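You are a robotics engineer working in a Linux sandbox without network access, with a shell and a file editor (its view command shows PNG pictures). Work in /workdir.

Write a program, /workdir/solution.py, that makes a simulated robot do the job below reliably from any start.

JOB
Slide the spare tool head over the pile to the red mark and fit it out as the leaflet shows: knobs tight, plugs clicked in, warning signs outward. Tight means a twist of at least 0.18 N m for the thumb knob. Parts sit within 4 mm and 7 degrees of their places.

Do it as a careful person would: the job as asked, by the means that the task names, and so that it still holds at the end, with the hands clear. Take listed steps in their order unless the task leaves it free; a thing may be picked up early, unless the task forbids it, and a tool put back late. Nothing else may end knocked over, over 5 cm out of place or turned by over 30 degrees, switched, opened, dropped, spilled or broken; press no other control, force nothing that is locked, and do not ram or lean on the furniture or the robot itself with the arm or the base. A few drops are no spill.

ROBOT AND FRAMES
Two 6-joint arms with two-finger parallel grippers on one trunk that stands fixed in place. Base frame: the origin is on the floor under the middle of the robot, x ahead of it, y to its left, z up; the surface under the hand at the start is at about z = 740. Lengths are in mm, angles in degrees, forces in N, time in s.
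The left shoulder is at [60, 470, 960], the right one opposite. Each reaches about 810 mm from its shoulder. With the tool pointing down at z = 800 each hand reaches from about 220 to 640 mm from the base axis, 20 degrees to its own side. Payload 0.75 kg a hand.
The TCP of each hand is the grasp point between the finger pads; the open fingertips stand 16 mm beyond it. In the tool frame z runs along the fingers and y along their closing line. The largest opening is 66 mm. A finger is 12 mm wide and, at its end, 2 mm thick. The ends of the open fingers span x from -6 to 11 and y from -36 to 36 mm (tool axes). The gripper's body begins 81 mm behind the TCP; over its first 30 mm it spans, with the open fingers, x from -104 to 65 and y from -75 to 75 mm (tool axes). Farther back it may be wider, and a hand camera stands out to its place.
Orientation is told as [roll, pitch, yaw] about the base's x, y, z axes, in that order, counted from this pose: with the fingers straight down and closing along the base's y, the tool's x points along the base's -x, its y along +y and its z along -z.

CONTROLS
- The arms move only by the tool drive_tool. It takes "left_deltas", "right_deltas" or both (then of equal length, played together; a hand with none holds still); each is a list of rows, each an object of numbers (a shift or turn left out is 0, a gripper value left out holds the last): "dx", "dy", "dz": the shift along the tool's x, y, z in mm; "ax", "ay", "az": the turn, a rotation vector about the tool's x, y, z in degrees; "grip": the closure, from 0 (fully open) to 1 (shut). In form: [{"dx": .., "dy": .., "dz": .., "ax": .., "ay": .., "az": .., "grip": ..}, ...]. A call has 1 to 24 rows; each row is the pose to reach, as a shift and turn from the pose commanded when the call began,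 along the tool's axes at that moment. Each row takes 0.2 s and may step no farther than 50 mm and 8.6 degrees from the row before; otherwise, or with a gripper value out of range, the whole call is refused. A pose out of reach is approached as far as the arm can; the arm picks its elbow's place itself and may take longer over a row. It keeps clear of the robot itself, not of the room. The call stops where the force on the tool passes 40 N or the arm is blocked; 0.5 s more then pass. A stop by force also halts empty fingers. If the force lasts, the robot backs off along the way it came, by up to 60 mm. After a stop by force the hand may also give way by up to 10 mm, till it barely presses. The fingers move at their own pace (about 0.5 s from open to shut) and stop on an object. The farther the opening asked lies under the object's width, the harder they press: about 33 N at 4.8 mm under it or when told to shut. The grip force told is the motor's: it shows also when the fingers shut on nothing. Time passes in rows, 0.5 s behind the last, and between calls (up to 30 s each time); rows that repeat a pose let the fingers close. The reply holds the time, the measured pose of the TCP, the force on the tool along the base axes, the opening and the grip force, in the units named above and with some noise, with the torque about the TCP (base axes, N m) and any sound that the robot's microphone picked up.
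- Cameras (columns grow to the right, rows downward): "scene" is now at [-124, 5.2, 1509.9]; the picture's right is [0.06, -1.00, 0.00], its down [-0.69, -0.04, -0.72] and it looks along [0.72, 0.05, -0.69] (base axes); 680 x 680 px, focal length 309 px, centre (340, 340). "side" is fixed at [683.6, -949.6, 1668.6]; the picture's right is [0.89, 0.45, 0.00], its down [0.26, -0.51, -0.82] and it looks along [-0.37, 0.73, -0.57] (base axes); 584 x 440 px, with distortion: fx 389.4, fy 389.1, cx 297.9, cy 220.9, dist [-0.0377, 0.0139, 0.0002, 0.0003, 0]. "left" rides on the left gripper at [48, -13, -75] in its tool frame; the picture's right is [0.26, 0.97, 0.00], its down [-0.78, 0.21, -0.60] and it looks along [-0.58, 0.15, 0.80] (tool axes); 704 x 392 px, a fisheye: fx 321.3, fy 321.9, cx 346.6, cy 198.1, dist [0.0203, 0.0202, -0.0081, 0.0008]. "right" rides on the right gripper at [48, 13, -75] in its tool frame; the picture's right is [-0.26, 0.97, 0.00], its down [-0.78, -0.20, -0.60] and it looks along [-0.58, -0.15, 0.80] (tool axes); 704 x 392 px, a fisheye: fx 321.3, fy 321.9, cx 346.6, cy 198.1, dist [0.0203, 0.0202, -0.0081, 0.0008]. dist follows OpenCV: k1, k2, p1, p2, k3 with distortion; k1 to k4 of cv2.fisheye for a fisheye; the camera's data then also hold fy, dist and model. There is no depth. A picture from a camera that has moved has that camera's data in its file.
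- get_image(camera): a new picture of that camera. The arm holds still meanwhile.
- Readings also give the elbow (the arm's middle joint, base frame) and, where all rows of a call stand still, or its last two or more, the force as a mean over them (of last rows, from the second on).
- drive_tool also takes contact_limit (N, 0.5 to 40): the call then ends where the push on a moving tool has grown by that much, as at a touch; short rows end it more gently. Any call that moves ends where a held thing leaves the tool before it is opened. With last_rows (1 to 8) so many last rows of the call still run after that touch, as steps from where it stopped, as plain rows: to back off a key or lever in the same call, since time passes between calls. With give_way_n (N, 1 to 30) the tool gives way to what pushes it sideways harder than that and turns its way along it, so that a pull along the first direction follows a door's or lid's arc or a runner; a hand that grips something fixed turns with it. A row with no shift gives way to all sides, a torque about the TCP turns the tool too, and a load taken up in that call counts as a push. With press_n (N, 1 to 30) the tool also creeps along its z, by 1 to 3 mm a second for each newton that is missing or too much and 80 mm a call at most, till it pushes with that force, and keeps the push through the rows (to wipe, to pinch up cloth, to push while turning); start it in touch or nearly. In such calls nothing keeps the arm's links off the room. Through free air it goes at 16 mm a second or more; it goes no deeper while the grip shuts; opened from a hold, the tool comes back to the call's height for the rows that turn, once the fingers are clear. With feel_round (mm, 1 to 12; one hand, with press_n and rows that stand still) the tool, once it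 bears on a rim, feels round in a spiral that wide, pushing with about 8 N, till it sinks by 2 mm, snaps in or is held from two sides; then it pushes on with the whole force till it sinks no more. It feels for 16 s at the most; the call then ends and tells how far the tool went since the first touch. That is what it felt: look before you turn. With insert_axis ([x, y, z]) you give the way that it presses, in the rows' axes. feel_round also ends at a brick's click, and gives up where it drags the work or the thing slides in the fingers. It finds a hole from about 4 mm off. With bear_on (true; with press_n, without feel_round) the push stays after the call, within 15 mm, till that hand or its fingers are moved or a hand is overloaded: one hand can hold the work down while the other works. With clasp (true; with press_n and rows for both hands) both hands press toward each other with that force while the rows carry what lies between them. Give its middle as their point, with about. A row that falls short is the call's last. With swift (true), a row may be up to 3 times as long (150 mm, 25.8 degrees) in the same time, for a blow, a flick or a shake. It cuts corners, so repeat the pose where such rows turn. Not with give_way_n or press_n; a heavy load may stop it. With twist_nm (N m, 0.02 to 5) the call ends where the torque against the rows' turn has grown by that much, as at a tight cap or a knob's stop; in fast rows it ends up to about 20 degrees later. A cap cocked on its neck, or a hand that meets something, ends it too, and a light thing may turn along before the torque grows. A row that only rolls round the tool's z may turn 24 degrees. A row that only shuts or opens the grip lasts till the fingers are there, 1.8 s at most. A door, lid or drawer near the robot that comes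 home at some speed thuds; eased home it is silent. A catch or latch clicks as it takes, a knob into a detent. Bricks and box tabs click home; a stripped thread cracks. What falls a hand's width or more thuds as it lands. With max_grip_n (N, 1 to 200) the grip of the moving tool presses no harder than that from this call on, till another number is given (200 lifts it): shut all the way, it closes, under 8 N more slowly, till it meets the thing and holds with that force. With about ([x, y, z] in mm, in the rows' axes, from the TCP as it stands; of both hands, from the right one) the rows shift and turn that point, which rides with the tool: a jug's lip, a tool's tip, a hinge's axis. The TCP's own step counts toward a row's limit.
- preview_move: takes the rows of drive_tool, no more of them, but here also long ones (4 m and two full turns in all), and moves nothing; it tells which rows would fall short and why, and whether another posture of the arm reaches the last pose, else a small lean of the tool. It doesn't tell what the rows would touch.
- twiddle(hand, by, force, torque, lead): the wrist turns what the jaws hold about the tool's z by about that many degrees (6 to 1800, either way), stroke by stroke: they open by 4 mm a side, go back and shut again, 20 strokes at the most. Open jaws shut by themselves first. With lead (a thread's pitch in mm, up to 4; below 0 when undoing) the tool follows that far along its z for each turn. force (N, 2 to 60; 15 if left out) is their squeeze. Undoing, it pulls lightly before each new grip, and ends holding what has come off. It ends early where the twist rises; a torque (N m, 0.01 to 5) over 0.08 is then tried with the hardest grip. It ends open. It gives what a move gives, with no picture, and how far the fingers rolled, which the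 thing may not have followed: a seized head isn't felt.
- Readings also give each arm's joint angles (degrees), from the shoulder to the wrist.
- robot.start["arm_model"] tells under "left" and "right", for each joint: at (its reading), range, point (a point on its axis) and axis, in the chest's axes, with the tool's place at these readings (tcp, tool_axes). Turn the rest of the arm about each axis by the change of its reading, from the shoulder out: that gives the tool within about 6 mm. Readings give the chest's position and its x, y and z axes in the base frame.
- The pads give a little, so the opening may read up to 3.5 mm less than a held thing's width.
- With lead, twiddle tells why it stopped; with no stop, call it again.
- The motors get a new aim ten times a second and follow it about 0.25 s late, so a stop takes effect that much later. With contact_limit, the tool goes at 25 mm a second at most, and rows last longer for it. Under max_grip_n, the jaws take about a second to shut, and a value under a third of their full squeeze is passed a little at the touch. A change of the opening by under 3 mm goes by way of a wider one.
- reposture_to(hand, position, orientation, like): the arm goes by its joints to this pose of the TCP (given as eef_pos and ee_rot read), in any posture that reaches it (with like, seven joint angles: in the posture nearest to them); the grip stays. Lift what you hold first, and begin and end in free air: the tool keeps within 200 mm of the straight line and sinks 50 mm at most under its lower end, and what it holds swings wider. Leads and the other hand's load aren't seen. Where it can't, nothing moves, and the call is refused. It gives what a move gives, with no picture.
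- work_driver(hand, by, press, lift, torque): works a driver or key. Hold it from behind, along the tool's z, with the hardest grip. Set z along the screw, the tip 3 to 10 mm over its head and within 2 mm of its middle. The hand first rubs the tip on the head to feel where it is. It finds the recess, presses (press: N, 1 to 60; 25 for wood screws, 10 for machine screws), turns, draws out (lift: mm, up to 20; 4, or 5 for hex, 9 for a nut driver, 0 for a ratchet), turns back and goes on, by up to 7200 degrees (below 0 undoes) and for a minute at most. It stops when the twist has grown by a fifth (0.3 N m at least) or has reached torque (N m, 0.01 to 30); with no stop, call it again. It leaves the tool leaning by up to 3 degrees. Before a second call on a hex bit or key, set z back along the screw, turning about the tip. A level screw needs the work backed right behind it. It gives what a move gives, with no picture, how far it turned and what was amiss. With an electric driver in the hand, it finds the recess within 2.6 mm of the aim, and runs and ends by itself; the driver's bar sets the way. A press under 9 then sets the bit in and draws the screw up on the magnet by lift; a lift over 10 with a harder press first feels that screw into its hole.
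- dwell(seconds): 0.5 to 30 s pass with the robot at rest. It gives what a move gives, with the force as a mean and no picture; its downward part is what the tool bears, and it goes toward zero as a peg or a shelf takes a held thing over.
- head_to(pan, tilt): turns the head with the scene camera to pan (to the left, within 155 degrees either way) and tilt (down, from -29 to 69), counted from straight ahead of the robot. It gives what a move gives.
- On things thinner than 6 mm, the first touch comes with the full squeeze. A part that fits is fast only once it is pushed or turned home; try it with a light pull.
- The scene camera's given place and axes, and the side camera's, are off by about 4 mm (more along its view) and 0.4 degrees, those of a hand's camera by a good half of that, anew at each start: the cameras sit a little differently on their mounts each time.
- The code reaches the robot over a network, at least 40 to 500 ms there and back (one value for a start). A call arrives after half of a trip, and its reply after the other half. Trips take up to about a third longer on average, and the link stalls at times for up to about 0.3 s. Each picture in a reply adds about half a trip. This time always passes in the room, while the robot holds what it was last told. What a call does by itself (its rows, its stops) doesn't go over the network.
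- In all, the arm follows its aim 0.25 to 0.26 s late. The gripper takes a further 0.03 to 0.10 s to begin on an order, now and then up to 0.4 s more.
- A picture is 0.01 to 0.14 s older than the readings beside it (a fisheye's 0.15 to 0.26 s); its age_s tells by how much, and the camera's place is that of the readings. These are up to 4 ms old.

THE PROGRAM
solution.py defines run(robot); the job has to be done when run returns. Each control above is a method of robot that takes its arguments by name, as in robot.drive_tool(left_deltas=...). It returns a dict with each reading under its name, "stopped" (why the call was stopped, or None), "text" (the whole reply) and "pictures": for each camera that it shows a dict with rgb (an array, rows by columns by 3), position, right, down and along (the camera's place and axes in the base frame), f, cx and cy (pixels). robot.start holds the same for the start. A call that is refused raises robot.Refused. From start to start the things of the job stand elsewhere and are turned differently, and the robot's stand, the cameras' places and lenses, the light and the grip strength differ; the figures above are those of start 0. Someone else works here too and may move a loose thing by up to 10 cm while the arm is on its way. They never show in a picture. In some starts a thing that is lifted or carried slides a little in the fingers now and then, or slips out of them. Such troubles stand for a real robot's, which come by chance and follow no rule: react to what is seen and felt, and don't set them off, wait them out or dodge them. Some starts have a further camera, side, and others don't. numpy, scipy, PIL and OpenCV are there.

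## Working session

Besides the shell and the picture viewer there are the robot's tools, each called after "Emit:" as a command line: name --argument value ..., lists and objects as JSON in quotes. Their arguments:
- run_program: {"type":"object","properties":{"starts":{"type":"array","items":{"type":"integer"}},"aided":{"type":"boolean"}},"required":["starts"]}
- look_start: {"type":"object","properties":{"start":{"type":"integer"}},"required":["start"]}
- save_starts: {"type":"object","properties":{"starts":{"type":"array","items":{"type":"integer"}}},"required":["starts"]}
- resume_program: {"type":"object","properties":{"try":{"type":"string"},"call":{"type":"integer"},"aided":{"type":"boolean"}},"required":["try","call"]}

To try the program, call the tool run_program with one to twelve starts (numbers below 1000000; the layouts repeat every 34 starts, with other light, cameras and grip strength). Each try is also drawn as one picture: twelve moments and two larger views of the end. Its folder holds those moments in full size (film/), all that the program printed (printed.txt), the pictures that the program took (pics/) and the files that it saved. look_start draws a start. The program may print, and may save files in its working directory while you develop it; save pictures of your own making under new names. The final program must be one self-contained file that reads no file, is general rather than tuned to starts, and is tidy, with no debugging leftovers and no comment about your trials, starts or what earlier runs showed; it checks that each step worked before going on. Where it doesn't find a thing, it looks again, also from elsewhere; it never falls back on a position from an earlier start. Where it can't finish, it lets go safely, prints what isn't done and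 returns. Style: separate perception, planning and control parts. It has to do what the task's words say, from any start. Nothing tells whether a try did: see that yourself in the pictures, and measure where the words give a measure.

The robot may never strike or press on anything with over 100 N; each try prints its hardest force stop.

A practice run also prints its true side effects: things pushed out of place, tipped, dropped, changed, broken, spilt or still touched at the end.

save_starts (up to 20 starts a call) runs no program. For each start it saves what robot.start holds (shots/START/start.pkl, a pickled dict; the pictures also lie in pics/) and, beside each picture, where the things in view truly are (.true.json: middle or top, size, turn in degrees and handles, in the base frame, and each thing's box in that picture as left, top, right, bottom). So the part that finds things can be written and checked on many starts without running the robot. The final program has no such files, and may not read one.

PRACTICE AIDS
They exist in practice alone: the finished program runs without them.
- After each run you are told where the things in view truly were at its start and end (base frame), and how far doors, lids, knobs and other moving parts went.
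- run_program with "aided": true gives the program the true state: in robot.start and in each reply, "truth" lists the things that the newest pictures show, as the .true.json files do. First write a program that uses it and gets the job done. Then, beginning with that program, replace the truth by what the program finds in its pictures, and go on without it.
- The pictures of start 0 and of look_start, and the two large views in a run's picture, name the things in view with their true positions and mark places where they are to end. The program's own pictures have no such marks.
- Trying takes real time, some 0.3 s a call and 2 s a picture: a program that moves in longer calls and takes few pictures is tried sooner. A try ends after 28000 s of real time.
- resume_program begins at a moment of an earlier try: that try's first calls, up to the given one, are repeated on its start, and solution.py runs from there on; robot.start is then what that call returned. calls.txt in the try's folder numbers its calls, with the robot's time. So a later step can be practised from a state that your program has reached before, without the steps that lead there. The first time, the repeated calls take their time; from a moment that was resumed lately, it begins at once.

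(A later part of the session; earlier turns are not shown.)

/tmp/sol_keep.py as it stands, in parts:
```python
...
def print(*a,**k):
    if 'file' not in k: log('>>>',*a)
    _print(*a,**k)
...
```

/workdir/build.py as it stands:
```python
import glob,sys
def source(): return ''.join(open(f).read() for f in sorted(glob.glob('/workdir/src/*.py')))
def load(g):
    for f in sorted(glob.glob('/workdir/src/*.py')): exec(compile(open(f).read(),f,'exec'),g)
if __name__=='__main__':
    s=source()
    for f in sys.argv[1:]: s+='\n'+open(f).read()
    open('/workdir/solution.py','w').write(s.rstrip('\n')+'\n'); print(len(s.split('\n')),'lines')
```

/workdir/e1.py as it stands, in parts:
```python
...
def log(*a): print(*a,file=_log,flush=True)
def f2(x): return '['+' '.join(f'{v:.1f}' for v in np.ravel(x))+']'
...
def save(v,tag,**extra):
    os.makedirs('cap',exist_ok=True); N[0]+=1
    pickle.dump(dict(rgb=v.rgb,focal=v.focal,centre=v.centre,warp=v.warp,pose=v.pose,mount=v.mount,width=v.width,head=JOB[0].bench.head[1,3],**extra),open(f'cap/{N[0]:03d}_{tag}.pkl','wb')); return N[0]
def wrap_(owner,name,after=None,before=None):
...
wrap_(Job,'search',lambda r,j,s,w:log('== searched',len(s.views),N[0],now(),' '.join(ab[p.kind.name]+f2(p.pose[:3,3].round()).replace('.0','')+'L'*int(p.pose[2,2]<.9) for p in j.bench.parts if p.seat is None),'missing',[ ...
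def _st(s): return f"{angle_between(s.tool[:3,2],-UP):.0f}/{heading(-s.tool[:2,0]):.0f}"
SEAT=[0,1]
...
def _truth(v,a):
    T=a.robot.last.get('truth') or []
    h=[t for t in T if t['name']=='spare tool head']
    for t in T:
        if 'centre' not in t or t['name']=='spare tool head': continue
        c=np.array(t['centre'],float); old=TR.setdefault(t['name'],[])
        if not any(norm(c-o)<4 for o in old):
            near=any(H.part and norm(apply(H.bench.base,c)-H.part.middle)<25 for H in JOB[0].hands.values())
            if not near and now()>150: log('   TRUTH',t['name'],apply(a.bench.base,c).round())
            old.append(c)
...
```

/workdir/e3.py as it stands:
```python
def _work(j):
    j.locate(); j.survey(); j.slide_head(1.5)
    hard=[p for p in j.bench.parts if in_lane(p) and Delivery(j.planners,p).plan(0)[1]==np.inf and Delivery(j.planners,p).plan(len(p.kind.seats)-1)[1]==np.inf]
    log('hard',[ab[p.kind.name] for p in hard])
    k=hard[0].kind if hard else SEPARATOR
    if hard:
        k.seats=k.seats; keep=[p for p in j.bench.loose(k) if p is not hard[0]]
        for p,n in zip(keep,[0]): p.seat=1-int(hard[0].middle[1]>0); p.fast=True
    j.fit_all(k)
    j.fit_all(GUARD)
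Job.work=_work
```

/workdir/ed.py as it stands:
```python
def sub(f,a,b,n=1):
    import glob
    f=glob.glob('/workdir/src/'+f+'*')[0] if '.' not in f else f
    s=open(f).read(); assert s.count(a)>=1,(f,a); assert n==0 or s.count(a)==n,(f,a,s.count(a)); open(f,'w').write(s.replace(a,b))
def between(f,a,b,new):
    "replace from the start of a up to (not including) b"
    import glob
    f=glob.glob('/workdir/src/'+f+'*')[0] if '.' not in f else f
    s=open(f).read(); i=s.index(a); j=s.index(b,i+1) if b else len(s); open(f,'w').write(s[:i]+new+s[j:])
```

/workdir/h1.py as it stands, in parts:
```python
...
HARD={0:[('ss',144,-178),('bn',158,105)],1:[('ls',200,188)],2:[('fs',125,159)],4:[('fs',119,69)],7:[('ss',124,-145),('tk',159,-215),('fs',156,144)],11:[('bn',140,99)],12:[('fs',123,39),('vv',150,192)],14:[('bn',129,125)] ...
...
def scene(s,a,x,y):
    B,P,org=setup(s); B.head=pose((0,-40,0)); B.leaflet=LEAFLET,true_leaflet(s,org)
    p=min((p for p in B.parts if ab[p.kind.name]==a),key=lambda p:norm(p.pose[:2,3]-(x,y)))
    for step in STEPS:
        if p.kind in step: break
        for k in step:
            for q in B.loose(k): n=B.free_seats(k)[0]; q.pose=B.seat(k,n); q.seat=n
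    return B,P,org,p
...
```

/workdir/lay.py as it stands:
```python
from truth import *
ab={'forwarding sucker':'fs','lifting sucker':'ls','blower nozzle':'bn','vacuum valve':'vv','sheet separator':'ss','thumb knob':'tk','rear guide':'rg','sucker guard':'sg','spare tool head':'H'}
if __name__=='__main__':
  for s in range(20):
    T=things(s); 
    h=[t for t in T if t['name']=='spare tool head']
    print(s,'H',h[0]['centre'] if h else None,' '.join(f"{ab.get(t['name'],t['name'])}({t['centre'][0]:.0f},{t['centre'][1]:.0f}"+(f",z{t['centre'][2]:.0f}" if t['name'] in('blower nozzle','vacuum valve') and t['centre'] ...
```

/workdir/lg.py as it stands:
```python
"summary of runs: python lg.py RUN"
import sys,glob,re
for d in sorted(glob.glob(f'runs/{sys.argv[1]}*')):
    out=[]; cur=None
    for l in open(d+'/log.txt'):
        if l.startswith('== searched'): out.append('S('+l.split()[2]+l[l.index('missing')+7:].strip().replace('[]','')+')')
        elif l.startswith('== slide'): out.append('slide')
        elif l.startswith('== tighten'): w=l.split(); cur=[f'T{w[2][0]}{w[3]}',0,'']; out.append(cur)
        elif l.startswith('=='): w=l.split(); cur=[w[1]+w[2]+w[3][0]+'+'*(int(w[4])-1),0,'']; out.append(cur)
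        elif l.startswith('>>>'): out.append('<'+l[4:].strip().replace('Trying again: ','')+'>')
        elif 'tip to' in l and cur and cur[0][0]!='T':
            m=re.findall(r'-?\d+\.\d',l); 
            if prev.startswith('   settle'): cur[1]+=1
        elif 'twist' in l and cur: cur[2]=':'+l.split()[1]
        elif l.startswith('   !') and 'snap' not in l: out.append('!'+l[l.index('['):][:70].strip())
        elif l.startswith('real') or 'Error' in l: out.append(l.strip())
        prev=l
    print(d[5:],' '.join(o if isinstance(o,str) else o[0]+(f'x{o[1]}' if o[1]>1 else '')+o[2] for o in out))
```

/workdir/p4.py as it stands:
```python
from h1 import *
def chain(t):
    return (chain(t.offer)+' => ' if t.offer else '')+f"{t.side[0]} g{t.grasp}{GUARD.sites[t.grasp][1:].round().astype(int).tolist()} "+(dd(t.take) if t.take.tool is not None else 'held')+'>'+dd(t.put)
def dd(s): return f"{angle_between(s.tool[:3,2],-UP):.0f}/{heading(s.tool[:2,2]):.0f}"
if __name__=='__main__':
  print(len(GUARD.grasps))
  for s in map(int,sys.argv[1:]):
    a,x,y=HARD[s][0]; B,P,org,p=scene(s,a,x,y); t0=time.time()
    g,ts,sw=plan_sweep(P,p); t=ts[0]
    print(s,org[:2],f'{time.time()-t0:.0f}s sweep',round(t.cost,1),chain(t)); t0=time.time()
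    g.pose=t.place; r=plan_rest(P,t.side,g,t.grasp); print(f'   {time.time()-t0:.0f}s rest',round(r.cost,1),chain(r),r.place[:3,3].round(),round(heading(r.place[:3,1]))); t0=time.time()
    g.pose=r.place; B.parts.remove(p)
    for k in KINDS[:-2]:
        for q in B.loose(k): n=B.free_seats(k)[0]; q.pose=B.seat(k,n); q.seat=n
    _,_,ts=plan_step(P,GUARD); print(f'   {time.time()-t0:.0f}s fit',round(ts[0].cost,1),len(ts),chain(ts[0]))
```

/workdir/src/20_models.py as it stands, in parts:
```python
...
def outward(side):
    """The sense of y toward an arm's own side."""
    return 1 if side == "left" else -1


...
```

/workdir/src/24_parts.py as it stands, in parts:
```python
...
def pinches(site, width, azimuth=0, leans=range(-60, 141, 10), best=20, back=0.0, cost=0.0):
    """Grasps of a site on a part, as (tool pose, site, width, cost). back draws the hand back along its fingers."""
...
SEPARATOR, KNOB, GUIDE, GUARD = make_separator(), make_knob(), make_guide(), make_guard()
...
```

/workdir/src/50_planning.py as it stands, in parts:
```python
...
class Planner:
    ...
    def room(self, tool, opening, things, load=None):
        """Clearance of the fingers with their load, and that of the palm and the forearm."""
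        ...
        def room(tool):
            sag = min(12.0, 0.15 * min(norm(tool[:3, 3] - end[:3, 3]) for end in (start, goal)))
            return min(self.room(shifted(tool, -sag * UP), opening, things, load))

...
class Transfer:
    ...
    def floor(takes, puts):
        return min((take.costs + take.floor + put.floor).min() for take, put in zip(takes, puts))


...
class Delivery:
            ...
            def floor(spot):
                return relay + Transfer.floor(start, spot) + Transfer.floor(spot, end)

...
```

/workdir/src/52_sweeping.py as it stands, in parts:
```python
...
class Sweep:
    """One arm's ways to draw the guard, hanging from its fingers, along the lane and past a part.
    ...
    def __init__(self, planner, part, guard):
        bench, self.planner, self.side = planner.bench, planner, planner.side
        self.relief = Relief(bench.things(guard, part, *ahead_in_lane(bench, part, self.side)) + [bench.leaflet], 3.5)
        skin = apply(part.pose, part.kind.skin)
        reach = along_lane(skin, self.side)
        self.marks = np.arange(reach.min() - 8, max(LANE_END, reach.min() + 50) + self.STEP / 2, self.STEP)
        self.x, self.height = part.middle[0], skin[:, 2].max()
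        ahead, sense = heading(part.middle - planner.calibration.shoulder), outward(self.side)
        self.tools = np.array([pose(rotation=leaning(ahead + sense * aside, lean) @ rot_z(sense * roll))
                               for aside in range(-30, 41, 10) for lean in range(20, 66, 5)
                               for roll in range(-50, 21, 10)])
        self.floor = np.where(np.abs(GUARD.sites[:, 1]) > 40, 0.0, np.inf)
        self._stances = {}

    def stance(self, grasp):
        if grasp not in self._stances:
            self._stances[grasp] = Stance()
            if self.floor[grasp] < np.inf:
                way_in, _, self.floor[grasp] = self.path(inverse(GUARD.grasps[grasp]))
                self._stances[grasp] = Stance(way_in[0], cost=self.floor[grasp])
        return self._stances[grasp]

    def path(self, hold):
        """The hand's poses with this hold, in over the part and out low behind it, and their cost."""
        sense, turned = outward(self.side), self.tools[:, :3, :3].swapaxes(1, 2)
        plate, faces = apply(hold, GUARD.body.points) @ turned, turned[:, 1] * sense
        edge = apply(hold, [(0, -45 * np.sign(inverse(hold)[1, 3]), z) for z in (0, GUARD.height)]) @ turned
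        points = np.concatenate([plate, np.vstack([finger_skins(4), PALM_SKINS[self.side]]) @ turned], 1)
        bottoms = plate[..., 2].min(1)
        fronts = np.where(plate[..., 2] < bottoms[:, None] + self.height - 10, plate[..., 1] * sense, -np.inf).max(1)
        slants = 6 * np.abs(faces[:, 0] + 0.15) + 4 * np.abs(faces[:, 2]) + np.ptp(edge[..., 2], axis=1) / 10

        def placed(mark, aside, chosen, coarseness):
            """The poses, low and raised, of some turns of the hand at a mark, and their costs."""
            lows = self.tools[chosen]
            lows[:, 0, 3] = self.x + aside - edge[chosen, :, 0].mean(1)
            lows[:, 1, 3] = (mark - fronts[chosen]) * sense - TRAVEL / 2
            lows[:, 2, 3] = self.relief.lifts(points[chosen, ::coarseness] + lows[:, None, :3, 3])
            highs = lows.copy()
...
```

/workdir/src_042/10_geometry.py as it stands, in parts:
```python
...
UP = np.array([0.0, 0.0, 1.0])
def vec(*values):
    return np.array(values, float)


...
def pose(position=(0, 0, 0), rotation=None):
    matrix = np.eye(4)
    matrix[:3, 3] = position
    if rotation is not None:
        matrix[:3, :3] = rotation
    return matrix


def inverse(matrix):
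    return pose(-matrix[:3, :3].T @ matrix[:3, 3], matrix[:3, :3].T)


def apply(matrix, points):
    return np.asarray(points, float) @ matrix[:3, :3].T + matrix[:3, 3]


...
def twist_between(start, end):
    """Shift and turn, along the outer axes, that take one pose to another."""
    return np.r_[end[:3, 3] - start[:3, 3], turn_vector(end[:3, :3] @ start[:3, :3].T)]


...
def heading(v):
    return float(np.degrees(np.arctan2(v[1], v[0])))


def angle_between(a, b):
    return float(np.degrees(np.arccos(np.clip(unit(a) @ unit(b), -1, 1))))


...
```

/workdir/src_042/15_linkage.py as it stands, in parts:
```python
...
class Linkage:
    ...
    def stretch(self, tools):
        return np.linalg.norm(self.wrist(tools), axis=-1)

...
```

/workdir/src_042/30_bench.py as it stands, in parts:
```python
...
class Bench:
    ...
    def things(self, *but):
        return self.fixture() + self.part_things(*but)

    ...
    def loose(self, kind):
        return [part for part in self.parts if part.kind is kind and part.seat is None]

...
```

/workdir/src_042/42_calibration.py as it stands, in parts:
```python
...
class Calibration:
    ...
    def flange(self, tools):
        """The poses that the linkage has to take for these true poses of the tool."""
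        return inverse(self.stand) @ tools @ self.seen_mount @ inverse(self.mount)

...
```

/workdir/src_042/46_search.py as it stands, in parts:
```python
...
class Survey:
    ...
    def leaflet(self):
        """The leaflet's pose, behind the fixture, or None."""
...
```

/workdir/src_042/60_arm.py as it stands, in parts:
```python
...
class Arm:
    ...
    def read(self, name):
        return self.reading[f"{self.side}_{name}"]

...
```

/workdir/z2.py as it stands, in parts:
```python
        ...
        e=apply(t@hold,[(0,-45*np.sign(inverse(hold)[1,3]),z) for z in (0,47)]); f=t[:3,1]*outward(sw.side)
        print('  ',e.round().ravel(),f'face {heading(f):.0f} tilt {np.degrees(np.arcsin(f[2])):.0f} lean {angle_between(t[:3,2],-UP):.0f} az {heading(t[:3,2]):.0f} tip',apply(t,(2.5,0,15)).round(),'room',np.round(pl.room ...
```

```bash
cd /workdir && cat > z3.py <<'EOF'
from p4 import *
import re
src=open('src/52_sweeping.py').read().replace('4 * np.abs(faces[:, 2])','20 * np.abs(faces[:, 2] - 0.25)').replace('range(-50, 21, 10)','range(-70, 41, 10)').replace('range(-30, 41, 10)','range(-50, 51, 10)')
exec(src)
g0=[grasp for z in (25,38) for grasp in pinches(vec(0,42,z),4,90,leans=(-25,-35,-45))]
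GUARD.grasps,GUARD.sites,GUARD.widths,GUARD.costs=map(np.array,zip(*g0))
for s in map(int,sys.argv[1:]):
    a,x,y=HARD[s][0]; B,P,org,p=scene(s,a,x,y); g=B.loose(GUARD)[0]
    sw=Sweep(P[0],p,g); print(s,a,p.pose[:3,3].round(),'leaflet',B.leaflet[1][:2,3].round(),round(heading(B.leaflet[1][:3,0])))
    for k in range(len(g0)): sw.stance(k)
    print(sw.floor.reshape(2,-1).round(1)); k=sw.floor.argmin()
    hold=inverse(GUARD.grasps[k]); A,T,c=sw.path(hold); pl=sw.planner
    for t,h in list(zip(T,A[::-1]))[::2]:
        e=apply(t@hold,[(0,-45*np.sign(inverse(hold)[1,3]),z) for z in (0,47)]); f=t[:3,1]*outward(sw.side)
        print('  ',e.round().ravel(),f'face {heading(f):.0f} tilt {np.degrees(np.arcsin(f[2])):.0f} lean {angle_between(t[:3,2],-UP):.0f} az {heading(t[:3,2]):.0f} tip',apply(t,(2.5,0,15)).round(),'room',np.round(pl.room(t,4,B.things(g,p),apply(hold,GUARD.skin)),1),'str',round(pl.linkage.stretch(pl.calibration.flange(h))))
EOF
(python z3.py 4 11 > a.txt & python z3.py 12 > b.txt; wait; cat a.txt b.txt)
```

```text
4 fs [119.  69.   0.] leaflet [191. -54.] -3
[[23.1 23.1 25. ]
 [21.1 22.  25.1]]
   [145.  19.  32. 105.  43.  37.] face 59 tilt 9 lean 60 az -26 tip [120.  19. 117.] room [3.5 8.9] str 593
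   [145.  51.  32. 105.  75.  37.] face 59 tilt 9 lean 60 az -26 tip [120.  51. 117.] room [3.5 8.9] str 572
   [146.  91.  19. 104. 107.  31.] face 68 tilt 8 lean 50 az -16 tip [136.  83. 106.] room [ 3.5 16.6] str 599
   [146. 123.  19. 104. 139.  31.] face 68 tilt 8 lean 50 az -16 tip [136. 115. 106.] room [ 3.5 16.6] str 579
   [153. 163.   7. 109. 170.  23.] face 77 tilt 7 lean 45 az -6 tip [151. 152.  94.] room [-2.4 10.2] str 596
   [141. 202.   8.  97. 195.  24.] face 97 tilt 7 lean 45 az 14 tip [143. 192.  96.] room [ 0.1 11.5] str 599
11 bn [140.  99.   0.] leaflet [219. -41.] -3
[[17.7 15.9 16.4]
 [15.9 15.7 17.1]]
   [163.  78.  17. 117.  82.  21.] face 86 tilt 0 lean 50 az -4 tip [140.  80. 101.] room [3.5 9.7] str 600
   [169. 110.  14. 123. 114.  18.] face 86 tilt 0 lean 50 az -4 tip [146. 112.  98.] room [ 3.5 11.9] str 590
   [169. 142.   3. 123. 146.  12.] face 86 tilt 0 lean 45 az -4 tip [153. 143.  89.] room [ 3.5 13.7] str 597
   [163. 178.   9. 117. 178.  17.] face 89 tilt 7 lean 45 az 6 tip [148. 167.  94.] room [ 3.5 11. ] str 593
   [163. 210.   7. 117. 202.  16.] face 99 tilt 7 lean 45 az 16 tip [149. 197.  92.] room [3.6 8.2] str 597
12 fs [123.  39.   0.] leaflet [207. -58.] 4
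[[28.1 22.9 25.8]
 [22.2 22.2 26. ]]
   [150. -10.  30. 108.  12.  30.] face 61 tilt 0 lean 55 az -29 tip [123.   5. 112.] room [ 3.5 15.9] str 593
   [152.  33.  34. 106.  44.  34.] face 75 tilt 8 lean 55 az -9 tip [120.  29. 115.] room [ 3.2 12.2] str 593
   [152.  65.  26. 106.  77.  31.] face 75 tilt 8 lean 50 az -9 tip [127.  60. 110.] room [ 3.5 10.2] str 594
   [151.  97.  17. 107. 109.  26.] face 74 tilt 7 lean 45 az -9 tip [134.  91. 103.] room [ 3.2 20. ] str 599
   [152. 132.  21. 106. 141.  30.] face 77 tilt 14 lean 45 az 1 tip [134. 115. 105.] room [ 3.5 20. ] str 598
   [152. 169.   6. 106. 172.  19.] face 83 tilt 6 lean 40 az 1 tip [143. 160.  93.] room [ 3.4 17.9] str 601
   [146. 204.   6. 100. 200.  19.] face 93 tilt 6 lean 40 az 11 tip [138. 194.  93.] room [-4.1 16.1] str 595
```

```bash
cd /workdir && python - <<'EOF'
from ed import *
sub('e1.py','''def _st(s): return f"''','''def _offered(r,v,part,screens,*x):
    w,f=r; n=save(v,'offer',kind=part.kind.name,where=w); log(f'   [{n}] offered',f2(twist_between(part.pose@pose(GUARD.middle),w@pose(GUARD.middle))),round(f.support,2),f.count)
wrap_(G,'fit_offered',_offered)
wrap_(Hand,'_grip',lambda r,a,*x:log('   grip',a.side,a.width,a.read('finger_force'),a.read('wrist_force')))
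def _st(s): return 'held' if s.tool is None else f"''')
sub('e1.py',"if 'centre' not in t or t['name']=='spare tool head': continue","if 'centre' not in t or t['name']=='spare tool head': continue")
sub('e1.py',"log('   TRUTH',t['name'],apply(a.bench.base,c).round())","log('   TRUTH',t['name'],apply(a.bench.base,c).round(),t.get('tilt'))")
EOF
python build.py e1.py e3.py && rm -rf runs/033_* runs/034_* runs/035_* runs/036_* runs/041_* runs/042_*
```

```text
3022 lines
```

Emit:
run_program --starts '[0,4,7,11,12]' --aided true

```text
start 0: the program ran to its end; ended at 1277 s after 638 calls; force stops 0; side effects: none; picture: runs/043_start0/film.png
truly, at the start (base frame, mm): lifting sucker middle [757.0, 316.0, 777.0], turned -130.0 degrees; forwarding sucker middle [457.0, 593.0, 777.0], turned -115.0 degrees; sheet separator middle [640.0, -42.0, 774.0], turned 159.0 degrees; rear guide middle [495.0, -190.0, 777.0], turned -90.0 degrees; lifting sucker middle [618.0, 409.0, 777.0], turned 89.0 degrees; forwarding sucker middle [429.0, 327.0, 777.0], turned -104.0 degrees; sheet separator middle [332.0, -364.0, 774.0], turned 14.0 degrees; rear guide middle [495.0, -280.0, 777.0], turned -90.0 degrees; sucker guard middle [565.0, -235.0, 764.0], turned -90.0 degrees; blower nozzle middle [340.0, 171.0, 763.0], turned -76.0 degrees; thumb knob middle [672.0, -200.0, 754.0], turned -36.0 degrees; blower nozzle middle [648.0, 225.0, 763.0], turned 153.0 degrees; thumb knob middle [322.0, -118.0, 754.0], turned 168.0 degrees; vacuum valve middle [353.0, 83.0, 761.0], turned 22.0 degrees; spare tool head middle [489.0, 121.0, 836.0], slid to 0.0 (shut 0.0, open 40.0)
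truly, at the end (base frame, mm): lifting sucker middle [757.0, 316.0, 777.0], turned -130.0 degrees; forwarding sucker middle [457.0, 593.0, 777.0], turned -115.0 degrees; sheet separator middle [415.0, -6.0, 809.0], turned -90.0 degrees; rear guide middle [495.0, -190.0, 777.0], turned -90.0 degrees; lifting sucker middle [618.0, 409.0, 777.0], turned 89.0 degrees; forwarding sucker middle [429.0, 327.0, 777.0], turned -104.0 degrees; sheet separator middle [332.0, -364.0, 774.0], turned 14.0 degrees; rear guide middle [495.0, -280.0, 777.0], turned -90.0 degrees; sucker guard middle [317.0, 242.0, 742.0], turned 135.0 degrees; blower nozzle middle [340.0, 171.0, 763.0], turned -76.0 degrees; thumb knob middle [672.0, -200.0, 754.0], turned -36.0 degrees; blower nozzle middle [648.0, 225.0, 763.0], turned 153.0 degrees; thumb knob middle [322.0, -118.0, 754.0], turned 168.0 degrees; vacuum valve middle [353.0, 83.0, 761.0], turned 22.0 degrees
truly, parts that move: spare tool head slides from 0 (shut) to 40 (open) mm: 0 at the start, 0 to 43.4 on the way, 40.9 at the end
Trying again: the left hand was stopped.
Trying again: the sucker guard did not go home.
Trying again: the sucker guard was missed by the fingers.
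Trying again: the sucker guard is not where it was.
Trying again: the sucker guard is not where it was.
Trying again: the sucker guard is not where it was.
Trying again: the sucker guard is not where it was.
Trying again: the sucker guard is not where it was.
Trying again: the sucker guard is not where it was.
Trying again: the sucker guard is not where it was.
Trying again: the sucker guard is not where it was.
Trying again: the sucker guard is not where it was.
Trying again: the sucker guard is not where it was.
Trying again: the sucker guard is not where it was.
Trying again: the sucker guard is not where it was.
Trying again: the sucker guard is not where it was.
Trying again: the sucker guard is not where it was.
Trying again: the sucker guard is not where it was.
Trying again: the sucker guard is not where it was.
Trying again: the sucker guard is not where it was.
Trying again: the sucker guard is not where it was.
Trying again: the sucker guard is not where it was.
Trying again: the sucker guard is not where it was.
Trying again: the sucker guard is not where it was.
Trying again: the sucker guard is not where it was.
Trying again: the sucker guard is not where it was.
Not done: 2 x thumb knob not fitted; 2 x lifting sucker not fitted; 2 x forwarding sucker not fitted; 1 x vacuum valve not fitted; 2 x blower nozzle not fitted; 1 x sucker guard not fitted; 2 x rear guide not fitted.

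start 4: the program ran to its end; ended at 807 s after 446 calls; force stops 0; side effects: none; picture: runs/043_start4/film.png
truly, at the start (base frame, mm): lifting sucker middle [325.0, 169.0, 777.0], turned 121.0 degrees; forwarding sucker middle [659.0, 39.0, 777.0], turned 74.0 degrees; sheet separator middle [422.0, -469.0, 774.0], turned 170.0 degrees; rear guide middle [545.0, -340.0, 777.0], turned -90.0 degrees; lifting sucker middle [366.0, 325.0, 777.0], turned 28.0 degrees; forwarding sucker middle [670.0, 148.0, 777.0], turned -146.0 degrees; sheet separator middle [450.0, -267.0, 774.0], turned -22.0 degrees; rear guide middle [545.0, -430.0, 777.0], turned -90.0 degrees; sucker guard middle [615.0, -385.0, 764.0], turned -90.0 degrees; blower nozzle middle [376.0, 122.0, 763.0], turned 40.0 degrees; thumb knob middle [516.0, -578.0, 754.0], turned -115.0 degrees; blower nozzle middle [401.0, 161.0, 763.0], turned 145.0 degrees; thumb knob middle [379.0, -306.0, 754.0], turned 89.0 degrees; vacuum valve middle [450.0, 179.0, 761.0], turned 6.0 degrees; spare tool head middle [539.0, -29.0, 836.0], slid to 0.0 (shut 0.0, open 40.0)
truly, at the end (base frame, mm): lifting sucker middle [325.0, 169.0, 777.0], turned 121.0 degrees; forwarding sucker middle [532.0, 4.0, 829.0], turned 179.0 degrees; sheet separator middle [422.0, -469.0, 774.0], turned 170.0 degrees; rear guide middle [545.0, -340.0, 777.0], turned -90.0 degrees; lifting sucker middle [366.0, 325.0, 777.0], turned 28.0 degrees; forwarding sucker middle [362.0, -158.0, 777.0], turned -167.0 degrees; sheet separator middle [450.0, -267.0, 774.0], turned -22.0 degrees; rear guide middle [545.0, -430.0, 777.0], turned -90.0 degrees; sucker guard middle [504.0, -69.0, 864.0], turned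 -90.0 degrees; thumb knob middle [516.0, -578.0, 754.0], turned -115.0 degrees; thumb knob middle [379.0, -306.0, 754.0], turned 89.0 degrees; vacuum valve middle [450.0, 179.0, 761.0], turned 6.0 degrees
truly, parts that move: spare tool head slides from 0 (shut) to 40 (open) mm: 0 at the start, 0 to 40.4 on the way, 40.2 at the end
Trying again: the sucker guard was missed by the fingers.
Not done: 2 x sheet separator not fitted; 2 x thumb knob not fitted; 2 x lifting sucker not fitted; 1 x vacuum valve not fitted; 2 x blower nozzle not fitted; 2 x rear guide not fitted.

start 7: the program ran to its end; ended at 637 s after 354 calls; force stops 0; side effects: none; picture: runs/043_start7/film.png
truly, at the start (base frame, mm): lifting sucker middle [489.0, 215.0, 777.0], turned -39.0 degrees; forwarding sucker middle [696.0, 164.0, 777.0], turned 0.0 degrees; sheet separator middle [680.0, -130.0, 774.0], turned 73.0 degrees; rear guide middle [545.0, -290.0, 777.0], turned -90.0 degrees; lifting sucker middle [655.0, 328.0, 777.0], turned -130.0 degrees; forwarding sucker middle [388.0, 65.0, 777.0], turned 170.0 degrees; sheet separator middle [477.0, -479.0, 774.0], turned 169.0 degrees; rear guide middle [545.0, -380.0, 777.0], turned -90.0 degrees; sucker guard middle [615.0, -335.0, 764.0], turned -90.0 degrees; blower nozzle middle [663.0, 425.0, 763.0], turned -41.0 degrees; thumb knob middle [699.0, -195.0, 754.0], turned 16.0 degrees; blower nozzle middle [441.0, 96.0, 763.0], turned 53.0 degrees; thumb knob middle [471.0, -272.0, 754.0], turned 70.0 degrees; vacuum valve middle [390.0, 378.0, 761.0], turned -33.0 degrees; spare tool head middle [539.0, 21.0, 836.0], slid to 0.0 (shut 0.0, open 40.0)
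truly, at the end (base frame, mm): lifting sucker middle [489.0, 215.0, 777.0], turned -39.0 degrees; forwarding sucker middle [696.0, 164.0, 777.0], turned 0.0 degrees; sheet separator middle [465.0, -106.0, 809.0], turned -90.0 degrees; rear guide middle [545.0, -290.0, 777.0], turned -90.0 degrees; lifting sucker middle [655.0, 328.0, 777.0], turned -130.0 degrees; forwarding sucker middle [388.0, 65.0, 777.0], turned 170.0 degrees; sheet separator middle [477.0, -479.0, 774.0], turned 169.0 degrees; rear guide middle [545.0, -380.0, 777.0], turned -90.0 degrees; sucker guard middle [505.0, -20.0, 864.0], turned -90.0 degrees; blower nozzle middle [663.0, 425.0, 763.0], turned -41.0 degrees; thumb knob middle [392.0, -44.0, 754.0], turned -64.0 degrees; blower nozzle middle [441.0, 96.0, 763.0], turned 53.0 degrees; thumb knob middle [471.0, -272.0, 754.0], turned 70.0 degrees; vacuum valve middle [390.0, 378.0, 761.0], turned -33.0 degrees
truly, parts that move: spare tool head slides from 0 (shut) to 40 (open) mm: 0 at the start, 0 to 40 on the way, 39.9 at the end
Trying again: the sheet separator was missed by the fingers.
Trying again: the sucker guard slipped out of the left hand.
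Not done: 2 x thumb knob not fitted; 2 x lifting sucker not fitted; 2 x forwarding sucker not fitted; 1 x vacuum valve not fitted; 2 x blower nozzle not fitted; 2 x rear guide not fitted.

start 11: the program ran to its end; ended at 606 s after 317 calls; force stops 0; side effects: none; picture: runs/043_start11/film.png
truly, at the start (base frame, mm): lifting sucker middle [434.0, 166.0, 777.0], turned -51.0 degrees; forwarding sucker middle [421.0, 265.0, 777.0], turned 34.0 degrees; sheet separator middle [418.0, 2.0, 774.0], turned -51.0 degrees; rear guide middle [595.0, -240.0, 777.0], turned -90.0 degrees; lifting sucker middle [739.0, 266.0, 777.0], turned 140.0 degrees; forwarding sucker middle [622.0, 498.0, 777.0], turned -127.0 degrees; sheet separator middle [452.0, -328.0, 774.0], turned -72.0 degrees; rear guide middle [595.0, -330.0, 777.0], turned -90.0 degrees; sucker guard middle [665.0, -285.0, 764.0], turned -90.0 degrees; blower nozzle middle [750.0, 507.0, 763.0], turned -124.0 degrees; thumb knob middle [474.0, -189.0, 754.0], turned -96.0 degrees; blower nozzle middle [730.0, 169.0, 763.0], turned 168.0 degrees; thumb knob middle [545.0, -348.0, 754.0], turned -160.0 degrees; vacuum valve middle [587.0, 263.0, 761.0], turned -146.0 degrees; spare tool head middle [589.0, 71.0, 836.0], slid to 0.0 (shut 0.0, open 40.0)
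truly, at the end (base frame, mm): lifting sucker middle [434.0, 166.0, 777.0], turned -51.0 degrees; forwarding sucker middle [421.0, 265.0, 777.0], turned 34.0 degrees; sheet separator middle [418.0, 2.0, 774.0], turned -51.0 degrees; rear guide middle [595.0, -240.0, 777.0], turned -90.0 degrees; lifting sucker middle [416.0, -126.0, 777.0], turned 100.0 degrees; forwarding sucker middle [622.0, 498.0, 777.0], turned -127.0 degrees; sheet separator middle [452.0, -328.0, 774.0], turned -72.0 degrees; rear guide middle [595.0, -330.0, 777.0], turned -90.0 degrees; sucker guard middle [555.0, 31.0, 864.0], turned -90.0 degrees; blower nozzle middle [750.0, 507.0, 763.0], turned -124.0 degrees; thumb knob middle [474.0, -189.0, 754.0], turned -96.0 degrees; blower nozzle middle [744.0, 310.0, 748.0], turned 113.0 degrees; thumb knob middle [545.0, -348.0, 754.0], turned -160.0 degrees; vacuum valve middle [587.0, 263.0, 761.0], turned -146.0 degrees
truly, parts that move: spare tool head slides from 0 (shut) to 40 (open) mm: 0 at the start, 0 to 40 on the way, 40 at the end
Not done: 2 x sheet separator not fitted; 2 x thumb knob not fitted; 2 x lifting sucker not fitted; 2 x forwarding sucker not fitted; 1 x vacuum valve not fitted; 1 x blower nozzle not fitted; 2 x rear guide not fitted.

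start 12: the program ran to its end; ended at 582 s after 302 calls; force stops 0; side effects: none; picture: runs/043_start12/film.png
truly, at the start (base frame, mm): lifting sucker middle [407.0, 382.0, 777.0], turned 27.0 degrees; forwarding sucker middle [713.0, 109.0, 777.0], turned 45.0 degrees; rear guide middle [595.0, -240.0, 777.0], turned -90.0 degrees; lifting sucker middle [532.0, 486.0, 777.0], turned -18.0 degrees; forwarding sucker middle [387.0, -25.0, 777.0], turned -13.0 degrees; sheet separator middle [413.0, -278.0, 774.0], turned -61.0 degrees; rear guide middle [595.0, -330.0, 777.0], turned -90.0 degrees; sucker guard middle [665.0, -285.0, 764.0], turned -90.0 degrees; blower nozzle middle [450.0, 524.0, 763.0], turned -61.0 degrees; thumb knob middle [449.0, -440.0, 754.0], turned 36.0 degrees; blower nozzle middle [421.0, 298.0, 763.0], turned -128.0 degrees; thumb knob middle [430.0, -110.0, 754.0], turned -173.0 degrees; vacuum valve middle [740.0, 262.0, 761.0], turned -15.0 degrees; spare tool head middle [589.0, 71.0, 836.0], slid to 0.0 (shut 0.0, open 40.0)
truly, at the end (base frame, mm): lifting sucker middle [407.0, 382.0, 777.0], turned 27.0 degrees; forwarding sucker middle [582.0, 105.0, 829.0], turned -99.0 degrees; rear guide middle [595.0, -240.0, 777.0], turned -90.0 degrees; lifting sucker middle [532.0, 486.0, 777.0], turned -18.0 degrees; forwarding sucker middle [387.0, -25.0, 777.0], turned -13.0 degrees; sheet separator middle [413.0, -278.0, 774.0], turned -61.0 degrees; rear guide middle [595.0, -330.0, 777.0], turned -90.0 degrees; sucker guard middle [428.0, 100.0, 742.0], turned 140.0 degrees; blower nozzle middle [450.0, 524.0, 763.0], turned -61.0 degrees; thumb knob middle [449.0, -440.0, 754.0], turned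 36.0 degrees; blower nozzle middle [421.0, 298.0, 763.0], turned -128.0 degrees; thumb knob middle [430.0, -110.0, 754.0], turned -173.0 degrees; vacuum valve middle [456.0, 202.0, 761.0], turned -94.0 degrees
truly, parts that move: spare tool head slides from 0 (shut) to 40 (open) mm: 0 at the start, 0 to 40.2 on the way, 40.1 at the end
Trying again: the sucker guard was missed by the fingers.
Trying again: the sucker guard is not where it was.
Not done: 2 x sheet separator not fitted; 2 x thumb knob not fitted; 2 x lifting sucker not fitted; 1 x vacuum valve not fitted; 2 x blower nozzle not fitted; 1 x sucker guard not fitted; 2 x rear guide not fitted.
```

```bash
cd /workdir; python lg.py 043; sed -n '/== sg F/,$p' runs/043_start4/log.txt | cut -c1-170 | head -120
```

```text
043_start0 S(26) slide sgFr sweep0r sgFl sgFr S(3) ss0rx3 slide sg0r sg0l !['stopped in row 1 (left hand): the held thing left the tool; the comm <the left hand was stopped.> sg0r sg0lx4 <the sucker guard did not go home.> sg0l sg0r sg0r sg0l <the sucker guard was missed by the fingers.> S(3) sg0l <the sucker guard is not where it was.> S(3) sg0l <the sucker guard is not where it was.> S(3) sg0l <the sucker guard is not where it was.> S(3) sg0l <the sucker guard is not where it was.> S(3) sg0l <the sucker guard is not where it was.> S(3) sg0l <the sucker guard is not where it was.> S(3) sg0l <the sucker guard is not where it was.> S(3) sg0l <the sucker guard is not where it was.> S(3) sg0l <the sucker guard is not where it was.> S(3) sg0l <the sucker guard is not where it was.> S(3) sg0l <the sucker guard is not where it was.> S(3) sg0l <the sucker guard is not where it was.> S(3) sg0l <the sucker guard is not where it was.> S(3) sg0l <the sucker guard is not where it was.> S(3) sg0l <the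 sucker guard is not where it was.> S(3) sg0l <the sucker guard is not where it was.> S(3) sg0l <the sucker guard is not where it was.> S(3) sg0l <the sucker guard is not where it was.> S(3) sg0l <the sucker guard is not where it was.> S(3) sg0l <the sucker guard is not where it was.> S(3) sg0l <the sucker guard is not where it was.> S(3) sg0l <the sucker guard is not where it was.> S(3) sg0l <the sucker guard is not where it was.> <Not done: 2 x thumb knob not fitted; 2 x lifting sucker not fitted; 2 x forwarding sucker not fitted; 1 x vacuum valve not fitted; 2 x blower nozzle not fitted; 1 x sucker guard not fitted; 2 x rear guide not fitted.> real time 971 robot 1277.3 MB 319 cpu 237
043_start11 S(26) slide lsFl sgFl sgFr sweep0l sgFr sgFl S(6) sgFl sgFr sweep0l sgFr sgFl S(3) sg0l sg0r <Not done: 2 x sheet separator not fitted; 2 x thumb knob not fitted; 2 x lifting sucker not fitted; 2 x forwarding sucker not fitted; 1 x vacuum valve not fitted; 1 x blower nozzle not fitted; 2 x rear guide not fitted.> real time 493 robot 605.4 MB 313 cpu 73
043_start12 S(31) slide vvFl sgFl sgFr sweep0l sgFl sgFr sgFl S(3) fs1l+ fs1l sg0r sg0l <the sucker guard was missed by the fingers.> S(3) sg0r sg0l <the sucker guard is not where it was.> S(3) <Not done: 2 x sheet separator not fitted; 2 x thumb knob not fitted; 2 x lifting sucker not fitted; 1 x vacuum valve not fitted; 2 x blower nozzle not fitted; 1 x sucker guard not fitted; 2 x rear guide not fitted.> real time 497 robot 581.8 MB 379 cpu 97
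043_start4 S(32) slide fsFl sgFl sgFr sweep0l sgFr sgFl S(6) sgFl sgFr !['stopped in row 2 (right hand): the held thing left the tool; the com <the sucker guard was missed by the fingers.> S(3) sgFl sgFr sweep0l sgFr sgFl S(9) fs1l+ fs1r sg0l sg0rx2 <Not done: 2 x sheet separator not fitted; 2 x thumb knob not fitted; 2 x lifting sucker not fitted; 1 x vacuum valve not fitted; 2 x blower nozzle not fitted; 2 x rear guide not fitted.> real time 680 robot 807.0 MB 382 cpu 163
043_start7 S(26) slide tkFr sgFr sweep0r sgFl sgFr S(3) ss0r <the sheet separator was missed by the fingers.> S(3) ss0r+ ss0r square0r sg0r sg0l !['stopped in row 2 (left hand): the held thing left the tool; the comm <the sucker guard slipped out of the left hand.> sg0l sg0r S(3) sg0r sg0l <Not done: 2 x thumb knob not fitted; 2 x lifting sucker not fitted; 2 x forwarding sucker not fitted; 1 x vacuum valve not fitted; 2 x blower nozzle not fitted; 2 x rear guide not fitted.> real time 509 robot 637.0 MB 318 cpu 86
== sg F left 1 g 140 47/43 45/2 cost 31.2 t 224.0
== sg F right 1 g 10 40/90 33/67 cost 31.2 t 224.0
   TRUTH forwarding sucker [-180. -130.   37.] 0
   [37] pre [-1.7 1.4 0.0 0.0 0.0 -0.4] 0.74 122 cam (0.58, 97)
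   [38] pre [0.8 -1.3 0.0 0.0 0.0 0.0] 0.55 139 cam None
   squeeze 5 3.7
   grip right 3.7 5.2 [-0.6, -0.8, 0.3]
   [39] held [-2.9 0.5 -1.7 0.2 -0.6 -0.2] 0.86 113 cam None w 3.7
   [40] held [0.4 0.2 -1.0 0.0 0.0 0.3] 0.87 112 cam 0.81 w 3.7
   [41] offered [-0.1 0.8 1.4 -0.1 0.1 -0.2] 0.85 63
   [42] offered [0.4 0.6 1.0 0.3 -0.1 0.1] 0.9 46
   [43] offered [0.2 0.1 0.3 -0.9 0.6 -0.1] 0.84 47
   squeeze 5 3.5
   grip left 2.8 32.6 [-1.8, 0.5, 1.4]
   [44] held [0.3 -0.3 -0.4 -0.5 1.2 -0.5] 0.78 41 cam 0.71 w 2.8
== sweep 0 left 1 t 288.4
   [45] held [-0.3 0.0 0.5 -0.1 -1.1 0.2] 0.86 41 cam None w 2.8
   [46] held [-0.0 0.0 0.0 -0.0 -0.3 0.0] 0.86 41 cam None w 2.8
   [47] sweep [0.4 -0.2 -0.5 0.0 -0.1 -0.2] [130.3 44.1 66.4] low 21.0 [-15.4, 10.5, 2.3]
   TRUTH forwarding sucker [141. 110.  15.] 84
   [48] sweep [-0.4 -0.0 -0.9 -0.2 -0.0 -0.1] [132.3 80.9 61.1] low 14.0 [-14.3, 10.8, 1.6]
   TRUTH forwarding sucker [148. 138.  15.] 84
   [49] sweep [-0.5 -1.2 0.7 -0.2 -0.1 -0.1] [132.2 111.7 62.9] low 15.8 [23.4, -18.0, -5.9]
   TRUTH forwarding sucker [158. 169.  15.] 84
   [50] sweep [-0.1 -1.0 -0.1 -0.1 -0.0 -0.1] [136.0 144.5 54.2] low 5.6 [25.4, -15.8, -4.4]
   TRUTH forwarding sucker [169. 191.  15.] 84
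   [51] sweep [-1.2 -0.8 0.6 -0.2 -0.1 -0.1] [135.1 176.6 54.5] low 6.0 [18.9, -10.4, -5.2]
   TRUTH forwarding sucker [171. 197.  15.] 84
   [52] sweep [-0.5 -0.6 -0.6 0.0 0.2 0.0] [135.5 177.4 53.4] low 4.8 [-21.7, 12.2, 1.6]
   [53] sweep [0.0 0.5 -0.1 -0.0 0.0 0.1] [136.2 178.2 133.5] low 84.9 [-2.4, 1.0, -7.4]
   [54] held [0.2 -0.1 -0.3 -0.0 -0.4 0.0] 0.88 42 cam None w 2.8
== sg F right 1 g 178 59/8 0/45 cost 12.1 t 331.8
== sg F left 1 g 140 held 40/-153 cost 12.1 t 331.8
   [55] held [0.2 -0.0 0.3 -0.0 -0.8 0.1] 0.83 41 cam 0.67 w 2.8
   [56] offered [1.1 0.5 1.5 -0.1 0.8 1.9] 0.91 128
   [57] offered [-0.1 0.6 -0.4 -0.4 -0.3 -0.4] 0.95 132
   [58] offered [-0.1 -0.1 0.5 -0.2 -0.5 -0.5] 0.9 132
   squeeze 5 47.6
   grip right 46.9 31.0 [0.9, -0.4, 1.5]
   [59] held [2.1 0.5 -0.6 -0.4 1.0 0.2] 0.93 119 cam 0.77 w 46.9
   [60] held [-0.1 -0.2 0.5 -0.8 -0.1 -0.1] 0.85 121 cam 0.74 w 46.9
   TRUTH sucker guard [-176.  -54.    3.] 90
== searched 6 66 407.0 rg[5 -400 0] rg[5 -310 0] sg[-160 -69 3]L bn[-164 152 0] bn[-139 191 0] vv[-90 209 0] ls[-216 199 0] ls[-174 356 0] tk[-161 -276 0] tk[-25 -548 0] 
== sg F left 1 g 147 45/-19 45/23 cost 19.8 t 407.0
== sg F right 1 g 175 1/45 48/22 cost 19.8 t 407.0
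   [67] pre [0.3 -0.1 0.6 -1.4 -0.2 0.0] 0.93 166 cam (0.68, 171)
   [68] pre [-0.4 0.6 -0.0 0.2 -1.1 -0.2] 0.91 166 cam (0.72, 84)
   squeeze 5 46.7
   ! right 438.6 ['stopped in row 2 (right hand): the held thing left the tool; the commanded pose is now the measured one']
>>> Trying again: the sucker guard was missed by the fingers.
   TRUTH sucker guard [-162.  -69.    2.] 90
== searched 3 71 455.7 rg[5 -400 0] rg[5 -310 0] bn[-164 152 0] bn[-139 191 0] vv[-90 209 0] ls[-216 199 0] ls[-174 356 0] tk[-161 -276 0] tk[-25 -548 0] ss[-121 -456 0] 
== sg F left 1 g 147 49/8 45/23 cost 23.0 t 455.7
== sg F right 1 g 176 2/45 49/34 cost 23.0 t 455.7
   [72] pre [-0.3 0.0 2.1 -3.5 0.7 0.4] 0.91 163 cam (0.73, 192)
   [73] pre [-0.4 1.0 -0.0 0.1 -1.1 -0.2] 0.88 163 cam (0.77, 90)
   squeeze 5 47.8
   squeeze 8 47.4
   squeeze 12 47.4
   squeeze 18 47.2
   grip right 46.9 32.5 [-3.4, -5.1, -0.4]
   [74] held [-0.4 0.6 -0.5 0.2 0.1 0.5] 0.93 165 cam 0.66 w 46.9
   [75] held [0.1 -0.1 -0.1 -0.2 0.4 0.2] 0.88 164 cam 0.79 w 46.9
   [76] offered [-2.6 2.3 2.4 0.9 0.8 -1.1] 0.66 134
   [77] offered [-1.2 -0.5 -0.7 0.2 1.4 -0.8] 0.67 131
   [78] offered [-0.3 -0.1 -0.1 -0.2 1.0 -0.6] 0.64 120
   squeeze 5 3.4
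   grip left 3.4 12.7 [7.6, -4.4, 3.9]
   [79] held [-1.3 -0.4 0.1 -1.0 -0.9 -1.4] 0.62 102 cam 0.53 w 3.4
== sweep 0 left 1 t 515.6
   [80] held [0.1 -0.1 -0.2 0.5 -3.6 1.0] 0.55 107 cam None w 3.4
   [81] held [0.4 -0.0 -0.5 -0.0 -0.3 -0.1] 0.56 109 cam None w 3.4
   [82] sweep [-1.5 -1.5 -3.7 -0.0 0.3 -0.3] [167.0 195.3 44.6] low -0.2 [20.6, -13.2, -6.8]
   TRUTH forwarding sucker [157. 240.  16.] 84
   [83] sweep [-1.2 -1.2 -4.0 -0.3 0.5 -0.2] [167.2 227.6 44.2] low -0.5 [20.9, -12.2, -5.8]
   TRUTH forwarding sucker [154. 248.  16.] 84
   [84] sweep [-0.9 -0.9 -3.5 -0.1 0.5 -0.3] [167.6 227.7 44.8] low 0.0 [21.0, -10.7, -5.9]
   [85] sweep [0.1 -1.7 -3.8 -0.0 0.5 -0.2] [169.0 226.7 125.9] low 81.1 [-1.3, 0.9, -7.8]
   [86] held [0.2 -0.0 -0.3 0.2 -0.8 -0.0] 0.55 109 cam None w 3.4
== sg F right 1 g 181 42/43 0/45 cost 11.7 t 546.4
== sg F left 1 g 147 held 49/8 cost 11.7 t 546.4
   [87] held [-0.1 0.0 -0.5 0.1 0.2 0.2] 0.63 109 cam 0.54 w 3.4
   [88] offered [-0.1 -1.3 0.1 -2.0 1.1 -0.5] 0.9 171
   [89] offered [0.8 0.7 -0.1 0.4 -0.0 -0.2] 0.89 170
   [90] offered [-1.1 -0.2 0.6 0.4 0.1 0.0] 0.83 171
   squeeze 5 47.8
   grip right 46.9 31.3 [0.8, 2.5, 0.2]
   [91] held [-1.9 0.5 -1.3 -0.6 -0.5 -0.2] 0.83 175 cam 0.83 w 46.9
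   [92] held [0.2 0.1 -0.2 -0.2 0.1 0.1] 0.83 175 cam 0.72 w 46.9
== searched 9 101 641.3 rg[5 -400 0] rg[5 -310 0] bn[-164 152 0] bn[-139 191 0] vv[-90 209 0] ls[-216 199 0] ls[-174 356 0] tk[-161 -276 0] tk[-25 -548 0] ss[-121 -456 0]
== fs 1 left 2 g 38 39/41 26/-38 cost 11.1 t 641.3
   [102] pre [0.6 1.3 -1.0 0.7 -1.2 -0.3] 0.73 142 cam None
   [103] pre [0.4 -0.7 -0.3 0.3 -0.7 -0.5] 0.71 135 cam None
   squeeze 5 22.3
   grip left 21.7 31.3 [3.2, -1.2, -0.1]
   [104] held [-1.0 -0.1 -0.4 0.2 -0.8 -0.1] 0.68 112 cam None w 21.7
   [105] held [0.1 -0.1 -0.2 0.1 -0.1 0.2] 0.67 113 cam 0.57 w 21.6
== fs 1 right 1 g 77 13/-35 80/-0 cost 14.0 t 686.1
   TRUTH forwarding sucker [-146.   37.   16.] 84
   [106] pre [-0.8 4.7 -0.0 0.2 0.3 2.7] 0.42 164 cam (0.83, 143)
   [107] pre [1.4 3.6 1.1 0.1 -0.5 -0.1] 0.58 145 cam (0.57, 68)
   squeeze 5 22.6
   grip right 21.7 30.2 [-2.4, -3.1, 1.7]
   [108] held [-1.0 -0.1 3.3 0.3 0.3 -0.7] 0.59 123 cam None w 21.7
   [109] held [0.1 0.1 -0.0 -0.2 0.2 0.0] 0.66 124 cam 0.81 w 21.6
   settle [0.0 0.0 49.8] [-0.2 -0.1 -0.2]
   settle [0.0 0.0 49.8] [-0.8 -0.2 -1.1]
   tip to [0.0 0.0 41.8] [0.2 -0.3 39.0] [-8.7, -15.5, 3.6]
   [110] held [-0.0 -0.0 0.1 0.0 -0.0 0.1] 0.66 124 cam 0.82 w 21.6
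   tip to [-0.7 -1.0 22.9] [-1.0 -1.5 20.8] [-7.7, -13.6, 4.8]
   tip to [-0.7 -1.0 5.8] [-1.0 -1.2 4.2] [-8.2, -15.2, 5.3]
   tip to [-0.7 -1.0 0.0] [-0.6 -0.5 -0.1] [-7.9, -14.6, 5.4]
   TRUTH forwarding sucker [-9. 31. 89.] 0
   [111] seated fs [0.2 0.5 0.1 -0.3 -0.8 -0.0] z 53.3 0.68 70 cam 0.8
== sg 0 left 1 g 143 46/-147 45/90 cost 17.7 t 730.3
== sg 0 right 1 g 175 1/45 59/8 cost 17.7 t 730.3
   [112] pre [0.6 0.4 0.7 -1.0 -0.1 0.4] 0.91 168 cam (0.7, 178)
   [113] pre [-0.4 0.3 -0.1 0.2 -1.2 -0.2] 0.89 163 cam (0.71, 88)
   squeeze 5 47.6
   grip right 46.9 31.5 [1.8, 2.6, 0.0]
```

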